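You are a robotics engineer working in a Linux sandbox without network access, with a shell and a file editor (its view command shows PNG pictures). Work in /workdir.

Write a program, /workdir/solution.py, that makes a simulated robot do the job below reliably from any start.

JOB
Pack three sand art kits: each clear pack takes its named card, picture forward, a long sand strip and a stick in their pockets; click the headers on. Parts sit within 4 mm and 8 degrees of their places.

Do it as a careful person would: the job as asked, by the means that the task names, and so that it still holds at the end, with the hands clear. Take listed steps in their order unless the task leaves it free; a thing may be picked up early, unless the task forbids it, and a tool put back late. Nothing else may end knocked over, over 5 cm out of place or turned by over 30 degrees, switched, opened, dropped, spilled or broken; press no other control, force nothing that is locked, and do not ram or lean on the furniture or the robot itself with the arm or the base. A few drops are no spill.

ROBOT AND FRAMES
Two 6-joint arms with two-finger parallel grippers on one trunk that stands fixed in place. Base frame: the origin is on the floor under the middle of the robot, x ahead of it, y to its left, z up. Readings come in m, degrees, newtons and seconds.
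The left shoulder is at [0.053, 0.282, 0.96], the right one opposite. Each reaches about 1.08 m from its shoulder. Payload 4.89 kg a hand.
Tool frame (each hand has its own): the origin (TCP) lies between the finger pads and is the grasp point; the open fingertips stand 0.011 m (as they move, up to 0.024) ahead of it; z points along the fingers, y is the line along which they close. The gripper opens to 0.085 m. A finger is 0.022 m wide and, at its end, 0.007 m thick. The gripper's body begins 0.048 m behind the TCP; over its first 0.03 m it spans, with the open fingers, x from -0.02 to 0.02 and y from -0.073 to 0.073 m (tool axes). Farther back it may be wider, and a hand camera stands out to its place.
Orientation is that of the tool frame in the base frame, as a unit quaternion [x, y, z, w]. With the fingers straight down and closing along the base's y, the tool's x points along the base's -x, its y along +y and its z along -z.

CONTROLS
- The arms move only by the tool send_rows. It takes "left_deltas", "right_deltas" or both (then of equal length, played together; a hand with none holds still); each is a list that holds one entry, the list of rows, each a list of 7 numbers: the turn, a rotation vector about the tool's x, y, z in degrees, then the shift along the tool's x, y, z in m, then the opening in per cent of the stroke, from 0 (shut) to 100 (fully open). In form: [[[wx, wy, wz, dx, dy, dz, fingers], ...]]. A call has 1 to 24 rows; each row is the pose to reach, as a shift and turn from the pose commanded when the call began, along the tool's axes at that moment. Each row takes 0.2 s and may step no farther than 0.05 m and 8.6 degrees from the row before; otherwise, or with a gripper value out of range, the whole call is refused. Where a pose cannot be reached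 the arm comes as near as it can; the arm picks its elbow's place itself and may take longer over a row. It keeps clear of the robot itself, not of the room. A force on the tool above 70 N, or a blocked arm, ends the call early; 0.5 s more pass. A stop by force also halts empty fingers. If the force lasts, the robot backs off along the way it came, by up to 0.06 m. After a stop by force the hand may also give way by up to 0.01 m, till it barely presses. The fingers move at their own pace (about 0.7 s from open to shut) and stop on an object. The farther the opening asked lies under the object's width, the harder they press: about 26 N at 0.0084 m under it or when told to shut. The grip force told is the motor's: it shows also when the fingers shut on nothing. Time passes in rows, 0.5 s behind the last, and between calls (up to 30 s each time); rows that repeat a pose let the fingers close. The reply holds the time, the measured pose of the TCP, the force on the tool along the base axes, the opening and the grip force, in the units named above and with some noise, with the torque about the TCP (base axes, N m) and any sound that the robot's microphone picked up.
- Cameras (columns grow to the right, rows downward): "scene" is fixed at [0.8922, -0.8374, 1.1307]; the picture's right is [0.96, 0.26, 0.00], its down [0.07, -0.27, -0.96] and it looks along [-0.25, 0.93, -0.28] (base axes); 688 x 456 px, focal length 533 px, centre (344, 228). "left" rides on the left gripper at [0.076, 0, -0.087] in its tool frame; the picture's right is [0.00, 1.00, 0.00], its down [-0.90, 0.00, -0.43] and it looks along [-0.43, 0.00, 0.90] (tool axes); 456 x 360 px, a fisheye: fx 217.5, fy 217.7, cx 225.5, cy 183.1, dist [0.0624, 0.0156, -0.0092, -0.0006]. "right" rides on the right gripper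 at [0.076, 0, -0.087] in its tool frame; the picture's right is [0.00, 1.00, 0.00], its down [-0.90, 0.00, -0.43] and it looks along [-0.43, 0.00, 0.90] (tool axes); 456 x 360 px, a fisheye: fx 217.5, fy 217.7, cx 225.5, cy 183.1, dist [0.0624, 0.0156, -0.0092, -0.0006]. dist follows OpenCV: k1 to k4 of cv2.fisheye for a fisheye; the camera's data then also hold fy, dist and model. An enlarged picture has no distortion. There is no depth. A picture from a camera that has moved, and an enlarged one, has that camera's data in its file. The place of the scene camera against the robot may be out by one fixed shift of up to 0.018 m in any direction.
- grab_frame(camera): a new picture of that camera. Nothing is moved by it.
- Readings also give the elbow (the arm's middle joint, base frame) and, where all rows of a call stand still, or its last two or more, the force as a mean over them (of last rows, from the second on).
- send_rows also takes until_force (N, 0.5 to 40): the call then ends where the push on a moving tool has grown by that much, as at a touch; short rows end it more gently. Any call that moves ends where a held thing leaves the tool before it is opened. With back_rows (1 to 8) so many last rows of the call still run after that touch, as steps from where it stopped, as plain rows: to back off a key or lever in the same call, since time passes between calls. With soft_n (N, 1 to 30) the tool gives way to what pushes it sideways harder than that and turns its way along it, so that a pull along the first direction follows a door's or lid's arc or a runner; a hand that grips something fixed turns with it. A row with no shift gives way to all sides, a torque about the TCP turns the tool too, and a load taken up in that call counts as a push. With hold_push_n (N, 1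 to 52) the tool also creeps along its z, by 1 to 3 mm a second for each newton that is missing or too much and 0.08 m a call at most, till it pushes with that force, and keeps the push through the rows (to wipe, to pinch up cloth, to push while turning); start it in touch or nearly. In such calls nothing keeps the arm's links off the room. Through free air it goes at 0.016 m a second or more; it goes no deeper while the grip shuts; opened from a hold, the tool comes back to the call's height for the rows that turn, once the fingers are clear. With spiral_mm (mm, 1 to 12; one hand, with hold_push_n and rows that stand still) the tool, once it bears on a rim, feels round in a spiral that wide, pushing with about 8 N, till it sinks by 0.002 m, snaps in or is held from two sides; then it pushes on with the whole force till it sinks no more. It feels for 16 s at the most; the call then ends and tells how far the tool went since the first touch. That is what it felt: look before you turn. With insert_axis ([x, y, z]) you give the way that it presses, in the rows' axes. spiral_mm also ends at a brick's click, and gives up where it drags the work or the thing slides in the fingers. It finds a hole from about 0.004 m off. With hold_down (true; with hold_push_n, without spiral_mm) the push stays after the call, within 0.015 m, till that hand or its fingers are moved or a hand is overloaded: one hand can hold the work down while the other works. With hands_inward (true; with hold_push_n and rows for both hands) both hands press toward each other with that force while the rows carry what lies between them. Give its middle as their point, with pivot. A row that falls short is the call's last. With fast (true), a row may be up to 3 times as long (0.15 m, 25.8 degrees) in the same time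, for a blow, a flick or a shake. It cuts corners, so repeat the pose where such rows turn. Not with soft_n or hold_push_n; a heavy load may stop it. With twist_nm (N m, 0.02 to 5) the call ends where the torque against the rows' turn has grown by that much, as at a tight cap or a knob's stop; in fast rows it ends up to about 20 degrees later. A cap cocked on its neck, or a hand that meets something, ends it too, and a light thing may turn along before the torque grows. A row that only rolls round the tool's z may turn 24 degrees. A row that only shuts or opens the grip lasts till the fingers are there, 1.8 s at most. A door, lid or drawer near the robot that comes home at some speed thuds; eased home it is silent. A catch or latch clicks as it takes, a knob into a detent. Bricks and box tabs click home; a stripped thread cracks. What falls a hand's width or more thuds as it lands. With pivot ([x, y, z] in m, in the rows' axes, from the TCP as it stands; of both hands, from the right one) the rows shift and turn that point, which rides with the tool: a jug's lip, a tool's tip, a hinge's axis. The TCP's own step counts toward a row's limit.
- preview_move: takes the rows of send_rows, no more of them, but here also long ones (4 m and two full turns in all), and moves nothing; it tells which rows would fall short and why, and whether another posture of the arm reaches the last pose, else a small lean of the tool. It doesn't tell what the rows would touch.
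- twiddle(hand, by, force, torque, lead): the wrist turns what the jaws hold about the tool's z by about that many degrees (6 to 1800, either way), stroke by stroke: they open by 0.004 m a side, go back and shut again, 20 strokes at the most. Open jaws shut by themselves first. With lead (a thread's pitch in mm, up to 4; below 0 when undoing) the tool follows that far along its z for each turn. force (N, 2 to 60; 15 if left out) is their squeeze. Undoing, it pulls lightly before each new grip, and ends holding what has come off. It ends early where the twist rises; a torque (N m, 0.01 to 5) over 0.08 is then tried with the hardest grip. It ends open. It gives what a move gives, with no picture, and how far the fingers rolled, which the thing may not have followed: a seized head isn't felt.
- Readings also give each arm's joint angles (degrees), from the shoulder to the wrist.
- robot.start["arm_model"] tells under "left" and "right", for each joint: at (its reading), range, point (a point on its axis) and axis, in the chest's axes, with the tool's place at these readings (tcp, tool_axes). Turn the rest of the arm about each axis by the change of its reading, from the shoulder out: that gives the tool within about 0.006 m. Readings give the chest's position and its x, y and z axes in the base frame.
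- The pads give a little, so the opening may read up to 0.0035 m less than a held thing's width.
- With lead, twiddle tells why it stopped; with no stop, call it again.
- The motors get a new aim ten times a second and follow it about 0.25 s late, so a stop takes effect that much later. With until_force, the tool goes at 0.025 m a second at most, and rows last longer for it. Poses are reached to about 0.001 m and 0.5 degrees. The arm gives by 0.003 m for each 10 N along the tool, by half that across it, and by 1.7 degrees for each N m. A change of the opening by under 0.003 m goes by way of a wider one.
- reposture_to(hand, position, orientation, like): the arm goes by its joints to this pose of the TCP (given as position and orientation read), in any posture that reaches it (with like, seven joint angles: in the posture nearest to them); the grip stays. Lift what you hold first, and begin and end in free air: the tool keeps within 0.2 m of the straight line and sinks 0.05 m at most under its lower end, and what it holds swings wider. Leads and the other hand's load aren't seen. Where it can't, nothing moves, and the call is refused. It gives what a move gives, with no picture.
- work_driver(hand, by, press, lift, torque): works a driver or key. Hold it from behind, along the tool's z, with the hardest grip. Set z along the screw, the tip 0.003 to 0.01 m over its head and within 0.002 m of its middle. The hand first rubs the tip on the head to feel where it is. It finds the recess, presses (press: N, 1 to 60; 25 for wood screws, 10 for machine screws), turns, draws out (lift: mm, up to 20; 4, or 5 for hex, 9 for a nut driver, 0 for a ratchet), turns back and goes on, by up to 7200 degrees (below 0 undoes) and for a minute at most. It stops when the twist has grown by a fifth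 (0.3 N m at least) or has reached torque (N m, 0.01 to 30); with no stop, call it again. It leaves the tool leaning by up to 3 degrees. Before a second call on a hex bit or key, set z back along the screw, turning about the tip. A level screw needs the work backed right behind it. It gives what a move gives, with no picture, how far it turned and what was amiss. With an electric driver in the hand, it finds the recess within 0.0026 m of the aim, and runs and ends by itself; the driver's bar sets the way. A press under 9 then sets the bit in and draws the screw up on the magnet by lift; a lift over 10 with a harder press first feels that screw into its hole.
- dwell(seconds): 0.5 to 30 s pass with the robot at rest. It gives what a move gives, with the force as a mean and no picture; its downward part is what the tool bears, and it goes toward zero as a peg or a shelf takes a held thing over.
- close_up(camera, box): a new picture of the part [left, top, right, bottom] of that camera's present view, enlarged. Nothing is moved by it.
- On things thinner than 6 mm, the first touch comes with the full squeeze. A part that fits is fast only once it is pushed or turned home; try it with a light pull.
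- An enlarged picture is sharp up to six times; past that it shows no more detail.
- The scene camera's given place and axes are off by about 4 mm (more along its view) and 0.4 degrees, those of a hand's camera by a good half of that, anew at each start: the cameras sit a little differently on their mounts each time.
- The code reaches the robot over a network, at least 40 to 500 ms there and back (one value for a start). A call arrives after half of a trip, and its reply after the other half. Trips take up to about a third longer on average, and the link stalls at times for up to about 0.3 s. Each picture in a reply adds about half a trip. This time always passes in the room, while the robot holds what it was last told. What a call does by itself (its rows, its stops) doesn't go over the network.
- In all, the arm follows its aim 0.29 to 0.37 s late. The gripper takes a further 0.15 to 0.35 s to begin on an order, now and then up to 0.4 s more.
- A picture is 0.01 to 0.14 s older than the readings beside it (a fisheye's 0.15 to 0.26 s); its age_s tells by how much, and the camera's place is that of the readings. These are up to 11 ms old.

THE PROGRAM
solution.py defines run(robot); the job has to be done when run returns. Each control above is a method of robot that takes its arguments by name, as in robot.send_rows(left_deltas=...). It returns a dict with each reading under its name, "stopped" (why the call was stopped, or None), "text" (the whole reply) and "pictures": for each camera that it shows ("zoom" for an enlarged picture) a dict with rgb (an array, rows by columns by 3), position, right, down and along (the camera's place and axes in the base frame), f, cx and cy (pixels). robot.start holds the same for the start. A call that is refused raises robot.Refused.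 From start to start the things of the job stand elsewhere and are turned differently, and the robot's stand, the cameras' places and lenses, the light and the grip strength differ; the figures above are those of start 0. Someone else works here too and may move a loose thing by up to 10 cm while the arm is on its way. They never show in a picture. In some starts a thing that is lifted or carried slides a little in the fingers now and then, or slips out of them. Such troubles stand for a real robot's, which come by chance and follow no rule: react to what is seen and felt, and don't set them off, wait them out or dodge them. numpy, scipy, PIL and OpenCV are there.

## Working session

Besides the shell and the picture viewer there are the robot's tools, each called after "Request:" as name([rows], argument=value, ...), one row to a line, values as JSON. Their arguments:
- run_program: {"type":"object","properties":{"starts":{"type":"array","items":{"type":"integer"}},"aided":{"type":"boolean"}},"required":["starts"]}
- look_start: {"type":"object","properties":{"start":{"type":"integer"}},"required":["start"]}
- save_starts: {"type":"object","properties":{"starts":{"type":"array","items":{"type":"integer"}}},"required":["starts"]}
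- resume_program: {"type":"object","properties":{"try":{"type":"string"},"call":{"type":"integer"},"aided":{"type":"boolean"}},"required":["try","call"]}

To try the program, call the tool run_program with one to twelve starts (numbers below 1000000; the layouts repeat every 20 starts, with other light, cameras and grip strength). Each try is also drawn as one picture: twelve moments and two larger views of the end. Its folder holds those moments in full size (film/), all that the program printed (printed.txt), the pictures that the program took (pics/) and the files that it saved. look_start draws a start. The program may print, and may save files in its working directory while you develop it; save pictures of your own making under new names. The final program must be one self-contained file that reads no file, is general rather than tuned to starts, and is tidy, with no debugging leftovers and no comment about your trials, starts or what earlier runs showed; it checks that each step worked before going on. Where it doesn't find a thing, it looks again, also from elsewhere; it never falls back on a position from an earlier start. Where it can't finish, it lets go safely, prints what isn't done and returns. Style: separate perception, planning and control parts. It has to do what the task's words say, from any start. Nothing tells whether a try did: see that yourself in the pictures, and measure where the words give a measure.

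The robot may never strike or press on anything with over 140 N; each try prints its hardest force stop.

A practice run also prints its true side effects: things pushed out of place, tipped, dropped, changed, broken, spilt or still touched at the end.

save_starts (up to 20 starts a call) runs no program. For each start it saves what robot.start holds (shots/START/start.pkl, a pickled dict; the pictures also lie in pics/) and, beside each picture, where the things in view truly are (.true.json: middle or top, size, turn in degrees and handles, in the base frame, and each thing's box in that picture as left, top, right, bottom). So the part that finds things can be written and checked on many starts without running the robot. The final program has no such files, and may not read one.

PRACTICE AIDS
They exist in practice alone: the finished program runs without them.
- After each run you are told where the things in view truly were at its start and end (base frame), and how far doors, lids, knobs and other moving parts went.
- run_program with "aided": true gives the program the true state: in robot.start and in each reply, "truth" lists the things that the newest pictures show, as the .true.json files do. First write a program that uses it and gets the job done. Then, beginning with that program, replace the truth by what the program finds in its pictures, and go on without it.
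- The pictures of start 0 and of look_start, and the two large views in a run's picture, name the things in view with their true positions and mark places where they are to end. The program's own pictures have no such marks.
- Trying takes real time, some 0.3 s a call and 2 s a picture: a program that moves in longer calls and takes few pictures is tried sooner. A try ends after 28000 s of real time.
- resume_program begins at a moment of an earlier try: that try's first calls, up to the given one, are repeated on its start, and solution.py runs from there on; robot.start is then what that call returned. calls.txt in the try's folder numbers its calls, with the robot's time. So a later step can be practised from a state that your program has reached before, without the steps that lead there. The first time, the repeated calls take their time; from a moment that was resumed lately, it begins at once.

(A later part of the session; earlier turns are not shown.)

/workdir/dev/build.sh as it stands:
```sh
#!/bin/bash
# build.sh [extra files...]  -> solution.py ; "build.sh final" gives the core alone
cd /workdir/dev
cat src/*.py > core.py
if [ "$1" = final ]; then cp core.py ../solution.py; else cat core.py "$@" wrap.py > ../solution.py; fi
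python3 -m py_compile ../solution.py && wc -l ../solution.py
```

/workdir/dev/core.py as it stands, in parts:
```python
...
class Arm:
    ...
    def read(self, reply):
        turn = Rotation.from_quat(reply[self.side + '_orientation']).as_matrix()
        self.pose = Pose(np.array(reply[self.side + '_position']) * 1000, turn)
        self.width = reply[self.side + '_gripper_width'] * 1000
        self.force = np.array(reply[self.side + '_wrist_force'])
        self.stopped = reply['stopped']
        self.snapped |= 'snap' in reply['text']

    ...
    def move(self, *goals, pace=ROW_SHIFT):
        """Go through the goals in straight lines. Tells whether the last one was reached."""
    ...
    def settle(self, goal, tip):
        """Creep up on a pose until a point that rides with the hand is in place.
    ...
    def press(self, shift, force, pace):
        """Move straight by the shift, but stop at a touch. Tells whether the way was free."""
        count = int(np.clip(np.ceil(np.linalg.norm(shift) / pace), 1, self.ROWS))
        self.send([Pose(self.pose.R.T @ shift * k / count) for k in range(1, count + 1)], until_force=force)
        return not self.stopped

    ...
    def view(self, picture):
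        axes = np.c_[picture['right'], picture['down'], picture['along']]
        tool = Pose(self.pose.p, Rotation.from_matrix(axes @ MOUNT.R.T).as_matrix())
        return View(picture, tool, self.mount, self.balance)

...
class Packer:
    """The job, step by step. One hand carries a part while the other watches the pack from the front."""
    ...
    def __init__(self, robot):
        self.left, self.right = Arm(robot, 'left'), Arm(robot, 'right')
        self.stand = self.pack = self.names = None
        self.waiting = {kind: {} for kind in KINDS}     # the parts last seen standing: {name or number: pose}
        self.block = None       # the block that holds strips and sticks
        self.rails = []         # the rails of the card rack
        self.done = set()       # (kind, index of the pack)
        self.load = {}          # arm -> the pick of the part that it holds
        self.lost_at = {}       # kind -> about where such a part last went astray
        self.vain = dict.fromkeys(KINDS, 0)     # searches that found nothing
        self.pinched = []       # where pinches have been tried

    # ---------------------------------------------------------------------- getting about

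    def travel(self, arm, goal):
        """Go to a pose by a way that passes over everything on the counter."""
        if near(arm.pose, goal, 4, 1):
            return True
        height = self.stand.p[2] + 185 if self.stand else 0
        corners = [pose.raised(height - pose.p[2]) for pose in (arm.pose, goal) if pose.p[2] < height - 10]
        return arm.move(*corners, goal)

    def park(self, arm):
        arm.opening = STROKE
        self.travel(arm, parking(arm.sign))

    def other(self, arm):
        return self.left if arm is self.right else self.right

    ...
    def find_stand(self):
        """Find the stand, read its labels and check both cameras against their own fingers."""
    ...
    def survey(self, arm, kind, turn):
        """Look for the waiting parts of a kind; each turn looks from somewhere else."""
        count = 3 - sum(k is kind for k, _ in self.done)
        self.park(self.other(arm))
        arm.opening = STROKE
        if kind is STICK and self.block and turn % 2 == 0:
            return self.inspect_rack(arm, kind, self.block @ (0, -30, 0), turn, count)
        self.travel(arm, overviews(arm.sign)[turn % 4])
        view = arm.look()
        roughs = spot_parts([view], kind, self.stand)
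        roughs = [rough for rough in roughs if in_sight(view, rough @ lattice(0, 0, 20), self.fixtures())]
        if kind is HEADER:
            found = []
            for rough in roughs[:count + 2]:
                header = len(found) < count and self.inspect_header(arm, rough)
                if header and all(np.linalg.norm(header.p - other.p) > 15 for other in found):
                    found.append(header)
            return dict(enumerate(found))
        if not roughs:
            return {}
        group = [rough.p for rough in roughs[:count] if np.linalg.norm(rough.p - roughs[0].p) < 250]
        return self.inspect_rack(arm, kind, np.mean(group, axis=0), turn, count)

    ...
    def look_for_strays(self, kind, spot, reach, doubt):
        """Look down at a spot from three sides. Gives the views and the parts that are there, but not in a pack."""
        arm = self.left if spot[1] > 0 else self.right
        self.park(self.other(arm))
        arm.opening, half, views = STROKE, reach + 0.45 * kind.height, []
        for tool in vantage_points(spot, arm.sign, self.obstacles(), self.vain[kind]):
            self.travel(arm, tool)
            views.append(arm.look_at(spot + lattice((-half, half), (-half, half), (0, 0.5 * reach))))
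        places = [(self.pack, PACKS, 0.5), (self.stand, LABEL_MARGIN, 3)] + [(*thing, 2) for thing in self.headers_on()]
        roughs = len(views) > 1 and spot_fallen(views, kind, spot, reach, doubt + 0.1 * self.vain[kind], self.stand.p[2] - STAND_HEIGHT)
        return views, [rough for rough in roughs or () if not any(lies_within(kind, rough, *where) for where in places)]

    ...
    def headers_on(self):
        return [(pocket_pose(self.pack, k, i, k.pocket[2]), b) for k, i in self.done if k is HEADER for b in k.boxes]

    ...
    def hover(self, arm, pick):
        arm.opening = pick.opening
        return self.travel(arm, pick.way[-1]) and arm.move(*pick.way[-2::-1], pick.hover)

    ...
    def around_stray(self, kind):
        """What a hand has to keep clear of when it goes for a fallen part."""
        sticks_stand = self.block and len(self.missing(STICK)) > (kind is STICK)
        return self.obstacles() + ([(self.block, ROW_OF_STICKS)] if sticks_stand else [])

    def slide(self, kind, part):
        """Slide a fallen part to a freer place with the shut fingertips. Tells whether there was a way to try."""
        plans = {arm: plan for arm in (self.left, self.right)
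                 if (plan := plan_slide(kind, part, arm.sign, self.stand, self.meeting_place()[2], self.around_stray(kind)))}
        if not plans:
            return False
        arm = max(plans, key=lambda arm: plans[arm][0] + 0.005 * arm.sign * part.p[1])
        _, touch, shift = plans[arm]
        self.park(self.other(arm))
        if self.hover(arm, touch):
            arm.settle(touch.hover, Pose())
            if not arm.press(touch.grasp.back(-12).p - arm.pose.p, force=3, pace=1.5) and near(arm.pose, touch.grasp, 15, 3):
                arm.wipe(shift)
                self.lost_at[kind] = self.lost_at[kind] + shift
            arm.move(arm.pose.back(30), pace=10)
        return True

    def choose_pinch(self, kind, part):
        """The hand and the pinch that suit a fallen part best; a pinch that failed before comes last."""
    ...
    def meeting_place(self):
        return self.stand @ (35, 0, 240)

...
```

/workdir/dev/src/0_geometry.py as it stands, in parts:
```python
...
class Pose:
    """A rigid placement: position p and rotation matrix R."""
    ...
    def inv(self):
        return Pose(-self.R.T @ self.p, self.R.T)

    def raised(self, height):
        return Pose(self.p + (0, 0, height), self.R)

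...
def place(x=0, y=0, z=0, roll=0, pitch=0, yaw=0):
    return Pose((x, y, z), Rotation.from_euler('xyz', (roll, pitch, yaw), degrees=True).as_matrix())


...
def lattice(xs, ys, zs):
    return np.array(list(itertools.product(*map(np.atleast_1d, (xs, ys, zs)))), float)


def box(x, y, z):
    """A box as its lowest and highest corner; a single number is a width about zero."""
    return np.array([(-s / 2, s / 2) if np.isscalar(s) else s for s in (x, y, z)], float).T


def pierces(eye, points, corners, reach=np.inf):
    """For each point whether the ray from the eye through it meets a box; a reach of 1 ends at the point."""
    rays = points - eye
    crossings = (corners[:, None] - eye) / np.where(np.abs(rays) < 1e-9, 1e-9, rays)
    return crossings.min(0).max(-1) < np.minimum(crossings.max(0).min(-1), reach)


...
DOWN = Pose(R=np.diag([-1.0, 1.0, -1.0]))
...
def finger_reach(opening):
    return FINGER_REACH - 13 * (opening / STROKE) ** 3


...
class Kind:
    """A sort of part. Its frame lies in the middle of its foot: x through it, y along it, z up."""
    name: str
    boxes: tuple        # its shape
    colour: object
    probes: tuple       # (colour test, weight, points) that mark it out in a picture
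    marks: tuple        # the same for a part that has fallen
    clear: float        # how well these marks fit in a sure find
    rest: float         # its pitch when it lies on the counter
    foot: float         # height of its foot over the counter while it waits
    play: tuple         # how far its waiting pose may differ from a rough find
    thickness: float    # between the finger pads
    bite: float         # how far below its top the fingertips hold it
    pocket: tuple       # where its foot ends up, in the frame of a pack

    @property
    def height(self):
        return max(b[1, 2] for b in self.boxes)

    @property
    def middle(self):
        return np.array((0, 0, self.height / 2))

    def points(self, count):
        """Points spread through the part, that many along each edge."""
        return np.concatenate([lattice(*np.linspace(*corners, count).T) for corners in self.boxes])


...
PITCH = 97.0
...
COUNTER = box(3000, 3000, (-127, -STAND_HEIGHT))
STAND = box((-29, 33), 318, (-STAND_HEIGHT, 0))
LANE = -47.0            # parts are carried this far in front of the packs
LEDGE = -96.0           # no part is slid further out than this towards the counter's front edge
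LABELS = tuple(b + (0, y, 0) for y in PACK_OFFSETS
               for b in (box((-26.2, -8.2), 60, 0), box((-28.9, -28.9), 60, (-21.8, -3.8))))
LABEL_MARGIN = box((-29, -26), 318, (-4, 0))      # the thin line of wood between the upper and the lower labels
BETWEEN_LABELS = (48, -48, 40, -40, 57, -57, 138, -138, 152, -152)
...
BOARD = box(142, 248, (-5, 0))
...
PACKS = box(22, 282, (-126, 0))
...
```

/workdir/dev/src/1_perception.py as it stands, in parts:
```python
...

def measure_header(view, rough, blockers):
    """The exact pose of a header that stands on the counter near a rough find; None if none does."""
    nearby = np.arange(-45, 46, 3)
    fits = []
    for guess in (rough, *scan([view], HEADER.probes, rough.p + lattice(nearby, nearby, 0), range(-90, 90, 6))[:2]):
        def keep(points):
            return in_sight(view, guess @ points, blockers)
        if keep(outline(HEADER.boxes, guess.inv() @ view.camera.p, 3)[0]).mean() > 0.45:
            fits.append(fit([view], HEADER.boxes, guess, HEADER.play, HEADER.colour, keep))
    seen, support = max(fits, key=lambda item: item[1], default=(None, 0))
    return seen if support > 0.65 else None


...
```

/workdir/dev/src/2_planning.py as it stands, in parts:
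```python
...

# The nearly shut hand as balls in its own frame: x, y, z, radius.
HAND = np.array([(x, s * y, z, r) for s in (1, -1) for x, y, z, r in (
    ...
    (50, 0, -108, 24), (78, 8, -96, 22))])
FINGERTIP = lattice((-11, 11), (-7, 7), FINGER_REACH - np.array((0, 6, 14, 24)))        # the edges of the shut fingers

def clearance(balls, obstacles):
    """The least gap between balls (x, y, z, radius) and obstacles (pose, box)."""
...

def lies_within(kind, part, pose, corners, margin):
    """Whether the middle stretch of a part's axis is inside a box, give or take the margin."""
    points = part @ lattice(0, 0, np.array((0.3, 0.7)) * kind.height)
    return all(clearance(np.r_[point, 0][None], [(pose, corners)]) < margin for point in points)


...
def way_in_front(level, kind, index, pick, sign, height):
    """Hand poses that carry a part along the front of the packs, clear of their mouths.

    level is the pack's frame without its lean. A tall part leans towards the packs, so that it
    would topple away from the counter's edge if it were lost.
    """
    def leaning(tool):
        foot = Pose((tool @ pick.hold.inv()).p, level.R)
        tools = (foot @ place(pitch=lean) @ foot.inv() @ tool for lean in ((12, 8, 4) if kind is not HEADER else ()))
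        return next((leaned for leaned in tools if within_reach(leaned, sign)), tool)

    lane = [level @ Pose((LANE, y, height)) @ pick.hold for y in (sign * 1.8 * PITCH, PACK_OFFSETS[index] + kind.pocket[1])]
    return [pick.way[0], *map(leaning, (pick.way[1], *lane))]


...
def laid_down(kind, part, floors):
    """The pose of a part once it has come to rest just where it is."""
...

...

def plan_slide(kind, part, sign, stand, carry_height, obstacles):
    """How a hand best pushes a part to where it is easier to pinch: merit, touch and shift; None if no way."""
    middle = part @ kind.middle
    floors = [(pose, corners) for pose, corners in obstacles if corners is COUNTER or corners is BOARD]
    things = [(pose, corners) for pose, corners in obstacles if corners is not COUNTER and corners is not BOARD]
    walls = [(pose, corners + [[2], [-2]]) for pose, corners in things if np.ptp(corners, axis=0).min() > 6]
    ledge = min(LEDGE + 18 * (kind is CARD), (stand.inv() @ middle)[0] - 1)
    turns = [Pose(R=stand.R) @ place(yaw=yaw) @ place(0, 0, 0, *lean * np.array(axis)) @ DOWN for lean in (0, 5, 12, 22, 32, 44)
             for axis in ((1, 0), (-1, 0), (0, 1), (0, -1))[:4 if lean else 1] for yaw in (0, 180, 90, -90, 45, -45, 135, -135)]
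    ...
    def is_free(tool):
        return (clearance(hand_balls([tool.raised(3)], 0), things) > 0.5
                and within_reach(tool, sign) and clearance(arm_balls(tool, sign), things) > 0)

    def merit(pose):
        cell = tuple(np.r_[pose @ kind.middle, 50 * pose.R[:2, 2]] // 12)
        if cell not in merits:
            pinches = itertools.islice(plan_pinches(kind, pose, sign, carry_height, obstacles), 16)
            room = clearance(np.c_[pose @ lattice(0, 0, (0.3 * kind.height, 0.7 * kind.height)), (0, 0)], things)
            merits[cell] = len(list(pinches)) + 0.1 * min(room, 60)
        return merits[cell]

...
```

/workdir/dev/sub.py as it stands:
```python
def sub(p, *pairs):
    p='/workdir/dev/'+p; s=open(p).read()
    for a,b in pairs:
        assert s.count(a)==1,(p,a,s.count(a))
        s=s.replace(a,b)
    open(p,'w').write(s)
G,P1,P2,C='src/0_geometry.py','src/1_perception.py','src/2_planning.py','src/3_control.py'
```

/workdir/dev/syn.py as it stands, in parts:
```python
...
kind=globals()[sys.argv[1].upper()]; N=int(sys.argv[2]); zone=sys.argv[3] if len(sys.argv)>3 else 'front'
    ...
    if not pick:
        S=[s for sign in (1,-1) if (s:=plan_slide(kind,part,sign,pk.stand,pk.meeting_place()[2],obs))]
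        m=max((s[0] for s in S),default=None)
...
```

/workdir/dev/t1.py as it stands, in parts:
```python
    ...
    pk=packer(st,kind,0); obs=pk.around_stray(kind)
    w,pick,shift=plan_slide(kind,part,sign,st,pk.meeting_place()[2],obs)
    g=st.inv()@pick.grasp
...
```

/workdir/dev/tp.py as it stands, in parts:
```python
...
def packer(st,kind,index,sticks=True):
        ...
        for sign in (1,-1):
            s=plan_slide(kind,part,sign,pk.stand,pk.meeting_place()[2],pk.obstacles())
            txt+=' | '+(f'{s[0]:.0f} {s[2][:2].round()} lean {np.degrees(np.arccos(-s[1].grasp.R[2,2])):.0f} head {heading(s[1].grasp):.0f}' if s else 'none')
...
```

```bash
cd /workdir/dev; python3 - <<'E'
exec(open('sub.py').read())
sub(G,("""LANE = -47.0            # parts are carried this far in front of the packs
""","""LANE = -47.0            # parts are carried this far in front of the packs
LANE_END = 131.0        # and come onto that lane here, short of the gaps at the stand's ends
"""),
("LABEL_MARGIN = box((-29, -26), 318, (-4, 0))      # the thin line of wood between the upper and the lower labels",
 "LABEL_MARGIN = box((-31, -24), 318, (-6, 2))      # round the thin line of wood between the upper and the lower labels"))
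sub(P2,("(sign * 1.8 * PITCH, PACK","(sign * LANE_END, PACK"),
("""def lies_within(kind, part, pose, corners, margin):
    \"\"\"Whether the middle stretch of a part's axis is inside a box, give or take the margin.\"\"\"
    points = part @ lattice(0, 0, np.array((0.3, 0.7)) * kind.height)
    return all(clearance(np.r_[point, 0][None], [(pose, corners)]) < margin for point in points)
""","""def lies_within(points, pose, corners, margin):
    \"\"\"Whether all the points are inside a box, give or take the margin.\"\"\"
    return all(clearance(np.r_[point, 0][None], [(pose, corners)]) < margin for point in points)
"""),
("def plan_slide(kind, part, sign, stand, carry_height, obstacles):","def plan_slide(kind, part, sign, stand, carry_height, obstacles, leeway):"),
("things) > 0.5\n","things) > leeway\n"),
("room = clearance(np.c_[pose @ lattice(0, 0, (0.3 * kind.height, 0.7 * kind.height)), (0, 0)], things)","room = clearance(np.c_[pose @ kind.core, (0, 0)], things)"))
sub(G,("""    def points(self, count):""","""    @property
    def core(self):
        \"\"\"The ends of the middle stretch of its axis.\"\"\"
        return lattice(0, 0, (0.3 * self.height, 0.7 * self.height))

    def points(self, count):"""))
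sub(P1,("""def measure_header(view, rough, blockers):""","""def lines_up_with(views, points, pose, corners):
    \"\"\"Whether the points show against a box in every view.\"\"\"
    return all(pierces(pose.inv() @ view.camera.p, pose.inv() @ points, corners).all() for view in views)


def measure_header(view, rough, blockers):"""))
sub(C,("""        places = [(self.pack, PACKS, 0.5), (self.stand, LABEL_MARGIN, 3)] + [(*thing, 2) for thing in self.headers_on()]
""","""        places = [(self.pack, PACKS, 0.5)] + [(*thing, 2) for thing in self.headers_on()]
"""),
("""        return views, [rough for rough in roughs or () if not any(lies_within(kind, rough, *where) for where in places)]""",
"""        return views, [rough for rough in roughs or () if not any(lies_within(rough @ kind.core, *where) for where in places)
                       and not lines_up_with(views, rough @ kind.core, self.stand, LABEL_MARGIN)]"""),
("""        self.pinched = []       # where pinches have been tried
""","""        self.pinched = []       # where pinches have been tried
        self.leeway = 0.5       # the room that a sliding hand leaves; it grows each time the hand is stopped short
"""),
("""        plans = {arm: plan for arm in (self.left, self.right)
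                 if (plan := plan_slide(kind, part, arm.sign, self.stand, self.meeting_place()[2], self.around_stray(kind)))}""",
"""        setting = self.stand, self.meeting_place()[2], self.around_stray(kind), self.leeway
        plans = {arm: plan for arm in (self.left, self.right) if (plan := plan_slide(kind, part, arm.sign, *setting))}"""),
("""        self.park(self.other(arm))
        if self.hover(arm, touch):""","""        self.park(self.other(arm))
        self.leeway += 2.5
        if self.hover(arm, touch):"""),
("""                self.lost_at[kind] = self.lost_at[kind] + shift
""","""                self.lost_at[kind], self.leeway = self.lost_at[kind] + shift, 0.5
"""))
E
sed -i 's/pk.meeting_place()\[2\],obs))/pk.meeting_place()[2],obs,0.5))/' syn.py t1.py; sed -i 's/pk.meeting_place()\[2\],obs)$/pk.meeting_place()[2],obs,0.5)/' t1.py; sed -i 's/pk.obstacles())$/pk.obstacles(),0.5)/' tp.py
python3 t1.py | grep grasp; (python3 syn.py strip 24 > a.txt &  python3 syn.py stick 24 > b.txt; wait; cat a.txt b.txt)
```

```text
427 14 grasp [-52.02  -7.    -4.87] z [ 0.69  0.   -0.72] y [0.72 0.   0.69] shift [-63.    -0.14   0.  ] touch [-51.77 -43.12  17.74]
S 760 -51 -3 -80 [-29.  16.] l22 12s | S 710 -67 -12 -89 [-29.  16.] l22 5s | S 760 -58 -50 81 [-33.   0.] l32 4s | S 660 -47 69 -87 [-29. -17.] l22 6s | S 810 -46 -74 -83 [-42. -24.] l22 11s | 
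 strip front {'p': 19, 'S': 5}
S 760 -51 -3 -80 [-48.   0.] l32 7s | N 710 -41 12 -86 None 10s | S 710 -67 -12 -89 [-29.  16.] l12 7s | S 660 -44 38 -77 [-48.   0.] l44 10s | S 760 -58 -50 81 [-33.   0.] l12 7s | S 660 -47 69 -87 [-48.   0.] l32 5s | S 810 -46 -74 -83 [-48.   0.] l44 4s | 
 stick front {'p': 17, 'N': 1, 'S': 6}Traceback (most recent call last):
  File "/workdir/dev/t1.py", line 6, in <module>
    w,pick,shift=plan_slide(kind,part,sign,st,pk.meeting_place()[2],obs,0.5)
    ^^^^^^^^^^^^
TypeError: cannot unpack non-iterable NoneType object
```

```bash
cd /workdir/dev; cat > exp5.py <<'E'
def run(robot):
    P = Packer(robot); P.find_stand()
    arm = P.left; P.park(P.right)
    for yaw, opening, hs in ((0, 0, (5, 15, 30, 45, 60, 75, 90)), (-90, 0, (3, 7, 11, 15, 19, 23, 27, 32, 38, 44, 52, 60, 70, 80, 90, 100)), (-90, 35, (4, 11, 19, 27, 38, 52, 70, 90)), (-90, 85, (4, 11, 19, 27, 38, 52, 70))):
        arm.opening = opening; out = []; back = 30 + opening / 2
        P.travel(arm, P.stand @ place(-115 - back, 60, 30, yaw=yaw) @ DOWN)
        for h in hs:
            start = P.stand @ place(-115 - back, 60, -27 - h + finger_reach(opening), yaw=yaw) @ DOWN
            arm.move(Pose((*start.p[:2], arm.pose.p[2]), start.R), start); arm.settle(start, Pose())
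            free = arm.press(P.stand.R @ (30, 0, 0), 4, 1.5)
            q = P.stand.inv() @ arm.pose.p
            out.append(f'{h}:' + ('free' if free else f'{-115 - q[0] - opening / 2:.1f}'))
            back = -115 - q[0] + 16
        print(yaw, opening, *out)
        arm.move(Pose(arm.pose.p - (15, 0, 0), arm.pose.R)); arm.move(arm.pose.raised(130))
    P.park(arm)
E
./build.sh spy.py exp5.py
```

```text
1921 ../solution.py
```

Request:
run_program(starts=[408], aided=true)

```text
start 408: the program ran to its end; ended at 380 s after 218 calls; force stops 1, the hardest at 70 N; side effects: none; picture: runs/033_start408/film.png
truly, at the start (base frame, m): fish card middle [0.759, 0.32, 0.824], turned -90.0 degrees; car card middle [0.815, 0.242, 0.824], turned -90.0 degrees; deer card middle [0.703, 0.398, 0.824], turned -90.0 degrees; long sand strip middle [0.702, -0.195, 0.798], turned -90.0 degrees; long bamboo stick middle [0.704, -0.239, 0.809], turned -90.0 degrees; long sand strip middle [0.762, -0.195, 0.798], turned -90.0 degrees; long bamboo stick middle [0.764, -0.239, 0.809], turned -90.0 degrees; long sand strip middle [0.822, -0.195, 0.798], turned -90.0 degrees; long bamboo stick middle [0.824, -0.239, 0.809], turned -90.0 degrees; red header middle [0.726, -0.321, 0.781], turned 11.0 degrees; red header middle [0.728, -0.449, 0.781], turned 137.0 degrees; red header middle [0.883, -0.391, 0.781], turned -119.0 degrees; clear triple pack middle [0.756, 0.015, 0.829], turned -90.0 degrees
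truly, at the end (base frame, m): fish card middle [0.759, 0.32, 0.824], turned -90.0 degrees; car card middle [0.815, 0.242, 0.824], turned -90.0 degrees; deer card middle [0.703, 0.398, 0.824], turned -90.0 degrees; long sand strip middle [0.702, -0.195, 0.798], turned -90.0 degrees; long bamboo stick middle [0.704, -0.239, 0.809], turned -90.0 degrees; long sand strip middle [0.762, -0.195, 0.798], turned -90.0 degrees; long bamboo stick middle [0.764, -0.239, 0.809], turned -90.0 degrees; long sand strip middle [0.822, -0.195, 0.798], turned -90.0 degrees; long bamboo stick middle [0.824, -0.239, 0.809], turned -90.0 degrees; red header middle [0.726, -0.321, 0.781], turned 11.0 degrees; red header middle [0.728, -0.449, 0.781], turned 137.0 degrees; red header middle [0.883, -0.391, 0.781], turned -119.0 degrees; bottle middle [0.77, 0.611, 0.778], turned 180.0 degrees
0 0 5:12.1 15:12.1 30:12.2 45:15.1 60:17.2 75:18.1 90:20.2
-90 0 3:7.0 7:12.3 11:13.5 15:13.9 19:13.9 23:13.7 27:13.8 32:14.1 38:14.9 44:26.2 52:35.6 60:42.1 70:49.1 80:58.1 90:62.3 100:61.9
-90 35 4:free 11:13.8 19:14.4 27:14.4 38:15.8 52:32.6 70:40.5 90:48.2
-90 85 4:2.5 11:8.4 19:14.5 27:14.7 38:15.8 52:32.2 70:32.8
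```

```bash
cd /workdir/dev; python3 - <<'E'
exec(open('sub.py').read())
s=open('src/2_planning.py').read()
a=s.index('# The nearly shut hand'); b=s.index('FINGERTIP = ')
s=s[:a]+'''# The nearly shut hand as balls in its own frame (x, y, z, radius): fingers, knuckles, wrist plate, wrist and camera.
HAND = np.array([(x, s * y, z, r) for s in (1, -1) for x, y, z, r in (
    (7, 9.5, 20, 4), (-7, 9.5, 20, 4), *((x, 11.5, z, 7) for x in (4, -4) for z in (13, 5, -3, -11)),
    (0, 20, -29, 14), (0, 33, -42, 18), (0, 42, -62, 21), (0, 14, -64, 21),
    (-42, 9, -89, 9), (-33, 28, -89, 9), (-14, 41, -89, 9), (14, 41, -89, 9), (33, 28, -89, 9),
    (0, 0, -120, 52), (0, 0, -160, 52), (0, 0, -205, 52), (0, 0, -245, 62), (50, 0, -108, 24), (78, 8, -96, 22))])
'''+s[b:]
open('src/2_planning.py','w').write(s)
E
cat > t1.py <<'E'
exec(open('/workdir/dev/tp.py').read().split("if __name__")[0])
kind=globals()[sys.argv[1].upper()]
for X in (660,810):
  for x,y,yaw in eval(sys.argv[2]):
    st=place(X,15,787); pk=packer(st,kind,2); obs=pk.around_stray(kind)
    floors=[o for o in obs if o[1] is COUNTER or o[1] is BOARD]
    part=laid_down(kind,st@place(x,y,0,pitch=90,yaw=yaw)@Pose(-kind.middle),floors); t0=time.time()
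    arm,pick=pk.choose_pinch(kind,part); txt=''
    if not pick:
        for sign in (1,-1):
            s=plan_slide(kind,part,sign,st,pk.meeting_place()[2],obs,0.5)
            txt+=' | '+(f'{s[0]:.0f} {s[2][:2].round()} tip {(st.inv()@s[1].grasp@(0,0,24))[:2].round()} z{s[1].grasp.R[:2,2].round(1)} y{s[1].grasp.R[:2,1].round(1)}' if s else 'none')
    print(X,x,y,yaw,'pinch' if pick else txt,round(time.time()-t0))
E
(python3 t1.py stick "[(-32,-50,90),(-36,-50,85),(-36,-50,90),(-39,-50,90),(-42,-50,95),(-46,20,90),(0,-171,0),(20,-176,3),(-20,-165,0)]" > a.txt & python3 t1.py strip "[(-41,-50,90),(-44,-50,90),(-50,-50,85),(-60,-50,90),(0,-171,0),(-30,-171,0),(30,-171,0),(55,-88,76),(-52,-152,83)]" > b.txt; wait; cat a.txt b.txt)
```

```text
660 -32 -50 90  | none | none 18
660 -36 -50 85  | none | none 15
660 -36 -50 90  | none | none 12
660 -39 -50 90  | none | none 13
660 -42 -50 95  | 14 [-63.   0.] tip [-35. -14.] z[0.7 0. ] y[0.7 0. ] | 14 [-63.   0.] tip [-35. -14.] z[0.7 0. ] y[0.7 0. ] 21
660 -46 20 90  | 20 [-48.   0.] tip [-37.  20.] z[0.7 0. ] y[0.7 0. ] | 20 [-48.   0.] tip [-37.  20.] z[0.7 0. ] y[0.7 0. ] 10
660 0 -171 0  | none | -2 [16. -9.] tip [  45. -162.] z[-0.1  0. ] y[-0. -1.] 16
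660 20 -176 3  | -2 [16. -9.] tip [  59. -164.] z[-0.  -0.1] y[-0. -1.] | 13 [78.  0.] tip [  43. -164.] z[-0.4  0. ] y[-0.9  0. ] 17
660 -20 -165 0  | 15 [-68.  39.] tip [ -57. -160.] z[-0.   0.2] y[1. 0.] | 15 [-68.  39.] tip [ -57. -160.] z[-0.   0.2] y[1. 0.] 10
810 -32 -50 90  | none | none 16
810 -36 -50 85  | none | none 13
810 -36 -50 90  | none | none 12
810 -39 -50 90  | none | none 12
810 -42 -50 95  | 14 [-63.   0.] tip [-35. -14.] z[0.7 0. ] y[0.7 0. ] | 14 [-63.   0.] tip [-35. -14.] z[0.7 0. ] y[0.7 0. ] 19
810 -46 20 90  | 20 [-48.   0.] tip [-37.  20.] z[0.7 0. ] y[0.7 0. ] | 20 [-48.   0.] tip [-37.  20.] z[0.7 0. ] y[0.7 0. ] 6
810 0 -171 0  | 1 [18.  0.] tip [ -55. -171.] z[0.2 0. ] y[1. 0.] | -2 [-16.   9.] tip [  64. -169.] z[-0.   0.1] y[1. 0.] 7
810 20 -176 3  | none | 0 [-18.   0.] tip [  81. -168.] z[0.1 0.1] y[ 0.7 -0.7] 7
810 -20 -165 0  | 6 [16.  9.] tip [ -82. -167.] z[ 0.1 -0.1] y[-0.7  0.7] | 15 [-68.  39.] tip [ -57. -160.] z[-0.   0.2] y[1. 0.] 7
660 -41 -50 90  | 7 [-24.  42.] tip [-36. -96.] z[0.5 0. ] y[0.8 0. ] | 7 [-24.  42.] tip [-36. -96.] z[0.5 0. ] y[0.8 0. ] 12
660 -44 -50 90  | 13 [-29.  16.] tip [-38. -90.] z[ 0.7 -0. ] y[-0. -1.] | 13 [-29.  16.] tip [-38. -90.] z[ 0.7 -0. ] y[-0. -1.] 14
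660 -50 -50 85  | 15 [-42.  24.] tip [-42. -90.] z[0.2 0. ] y[0. 1.] | 15 [-29.  16.] tip [-42. -90.] z[0.2 0. ] y[0. 1.] 15
660 -60 -50 90  | 20 [-33.   0.] tip [-40. -50.] z[0.5 0. ] y[0.8 0. ] | 20 [-33.   0.] tip [-40. -50.] z[0.5 0. ] y[0.8 0. ] 6
660 0 -171 0  | none | none 9
660 -30 -171 0  | 13 [-68. -39.] tip [ -44. -148.] z[0.1 0.1] y[-0.7  0.7] | 13 [-68. -39.] tip [ -44. -148.] z[0.1 0.1] y[-0.7  0.7] 11
660 30 -171 0  | -2 [ -9. -16.] tip [  77. -150.] z[ 0.1 -0.1] y[ 0.7 -0.7] | 1 [-18.   0.] tip [  74. -171.] z[0. 0.] y[-1.  0.] 12
660 55 -88 76  | 7 [ 0. 93.] tip [ 79. -82.] z[0. 0.] y[-0. -1.] | 15 [ 0. 48.] tip [ 79. -82.] z[0. 0.] y[-0. -1.] 24
660 -52 -152 83  | 4 [-29. -17.] tip [ -42. -111.] z[0.2 0. ] y[0. 1.] | 10 [-42. -24.] tip [ -42. -111.] z[0.2 0. ] y[0. 1.] 14
810 -41 -50 90  | 7 [-24.  42.] tip [-36. -96.] z[0.5 0. ] y[0.8 0. ] | 7 [-24.  42.] tip [-36. -96.] z[0.5 0. ] y[0.8 0. ] 10
810 -44 -50 90  | 13 [-29.  16.] tip [-38. -90.] z[ 0.7 -0. ] y[-0. -1.] | 13 [-29.  16.] tip [-38. -90.] z[ 0.7 -0. ] y[-0. -1.] 10
810 -50 -50 85  | 15 [-42.  24.] tip [-42. -90.] z[0.2 0. ] y[0. 1.] | 15 [-42.  24.] tip [-42. -90.] z[0.2 0. ] y[0. 1.] 14
810 -60 -50 90  | 20 [-33.   0.] tip [-40. -50.] z[0.5 0. ] y[0.8 0. ] | 20 [-33.   0.] tip [-40. -50.] z[0.5 0. ] y[0.8 0. ] 6
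810 0 -171 0  | 0 [18.  0.] tip [ -31. -171.] z[0.4 0. ] y[0.9 0. ] | none 8
810 -30 -171 0  | 1 [18.  0.] tip [ -60. -171.] z[0.2 0. ] y[1. 0.] | 13 [-68. -39.] tip [ -44. -148.] z[0.1 0.1] y[-0.7  0.7] 10
810 30 -171 0  | none | -2 [16. -9.] tip [  51. -145.] z[-0.   0.2] y[1. 0.] 7
810 55 -88 76  | none | 1 [ 0. 18.] tip [  55. -121.] z[0.  0.5] y[0.  0.8] 11
810 -52 -152 83  | 10 [-42. -24.] tip [ -42. -111.] z[0.2 0. ] y[0. 1.] | 10 [-42. -24.] tip [ -42. -111.] z[0.2 0. ] y[0. 1.] 11
```

```bash
cd /workdir/dev; rm -rf src_v4; cp -r src src_v4; ./build.sh spy.py
```

```text
1905 ../solution.py
```

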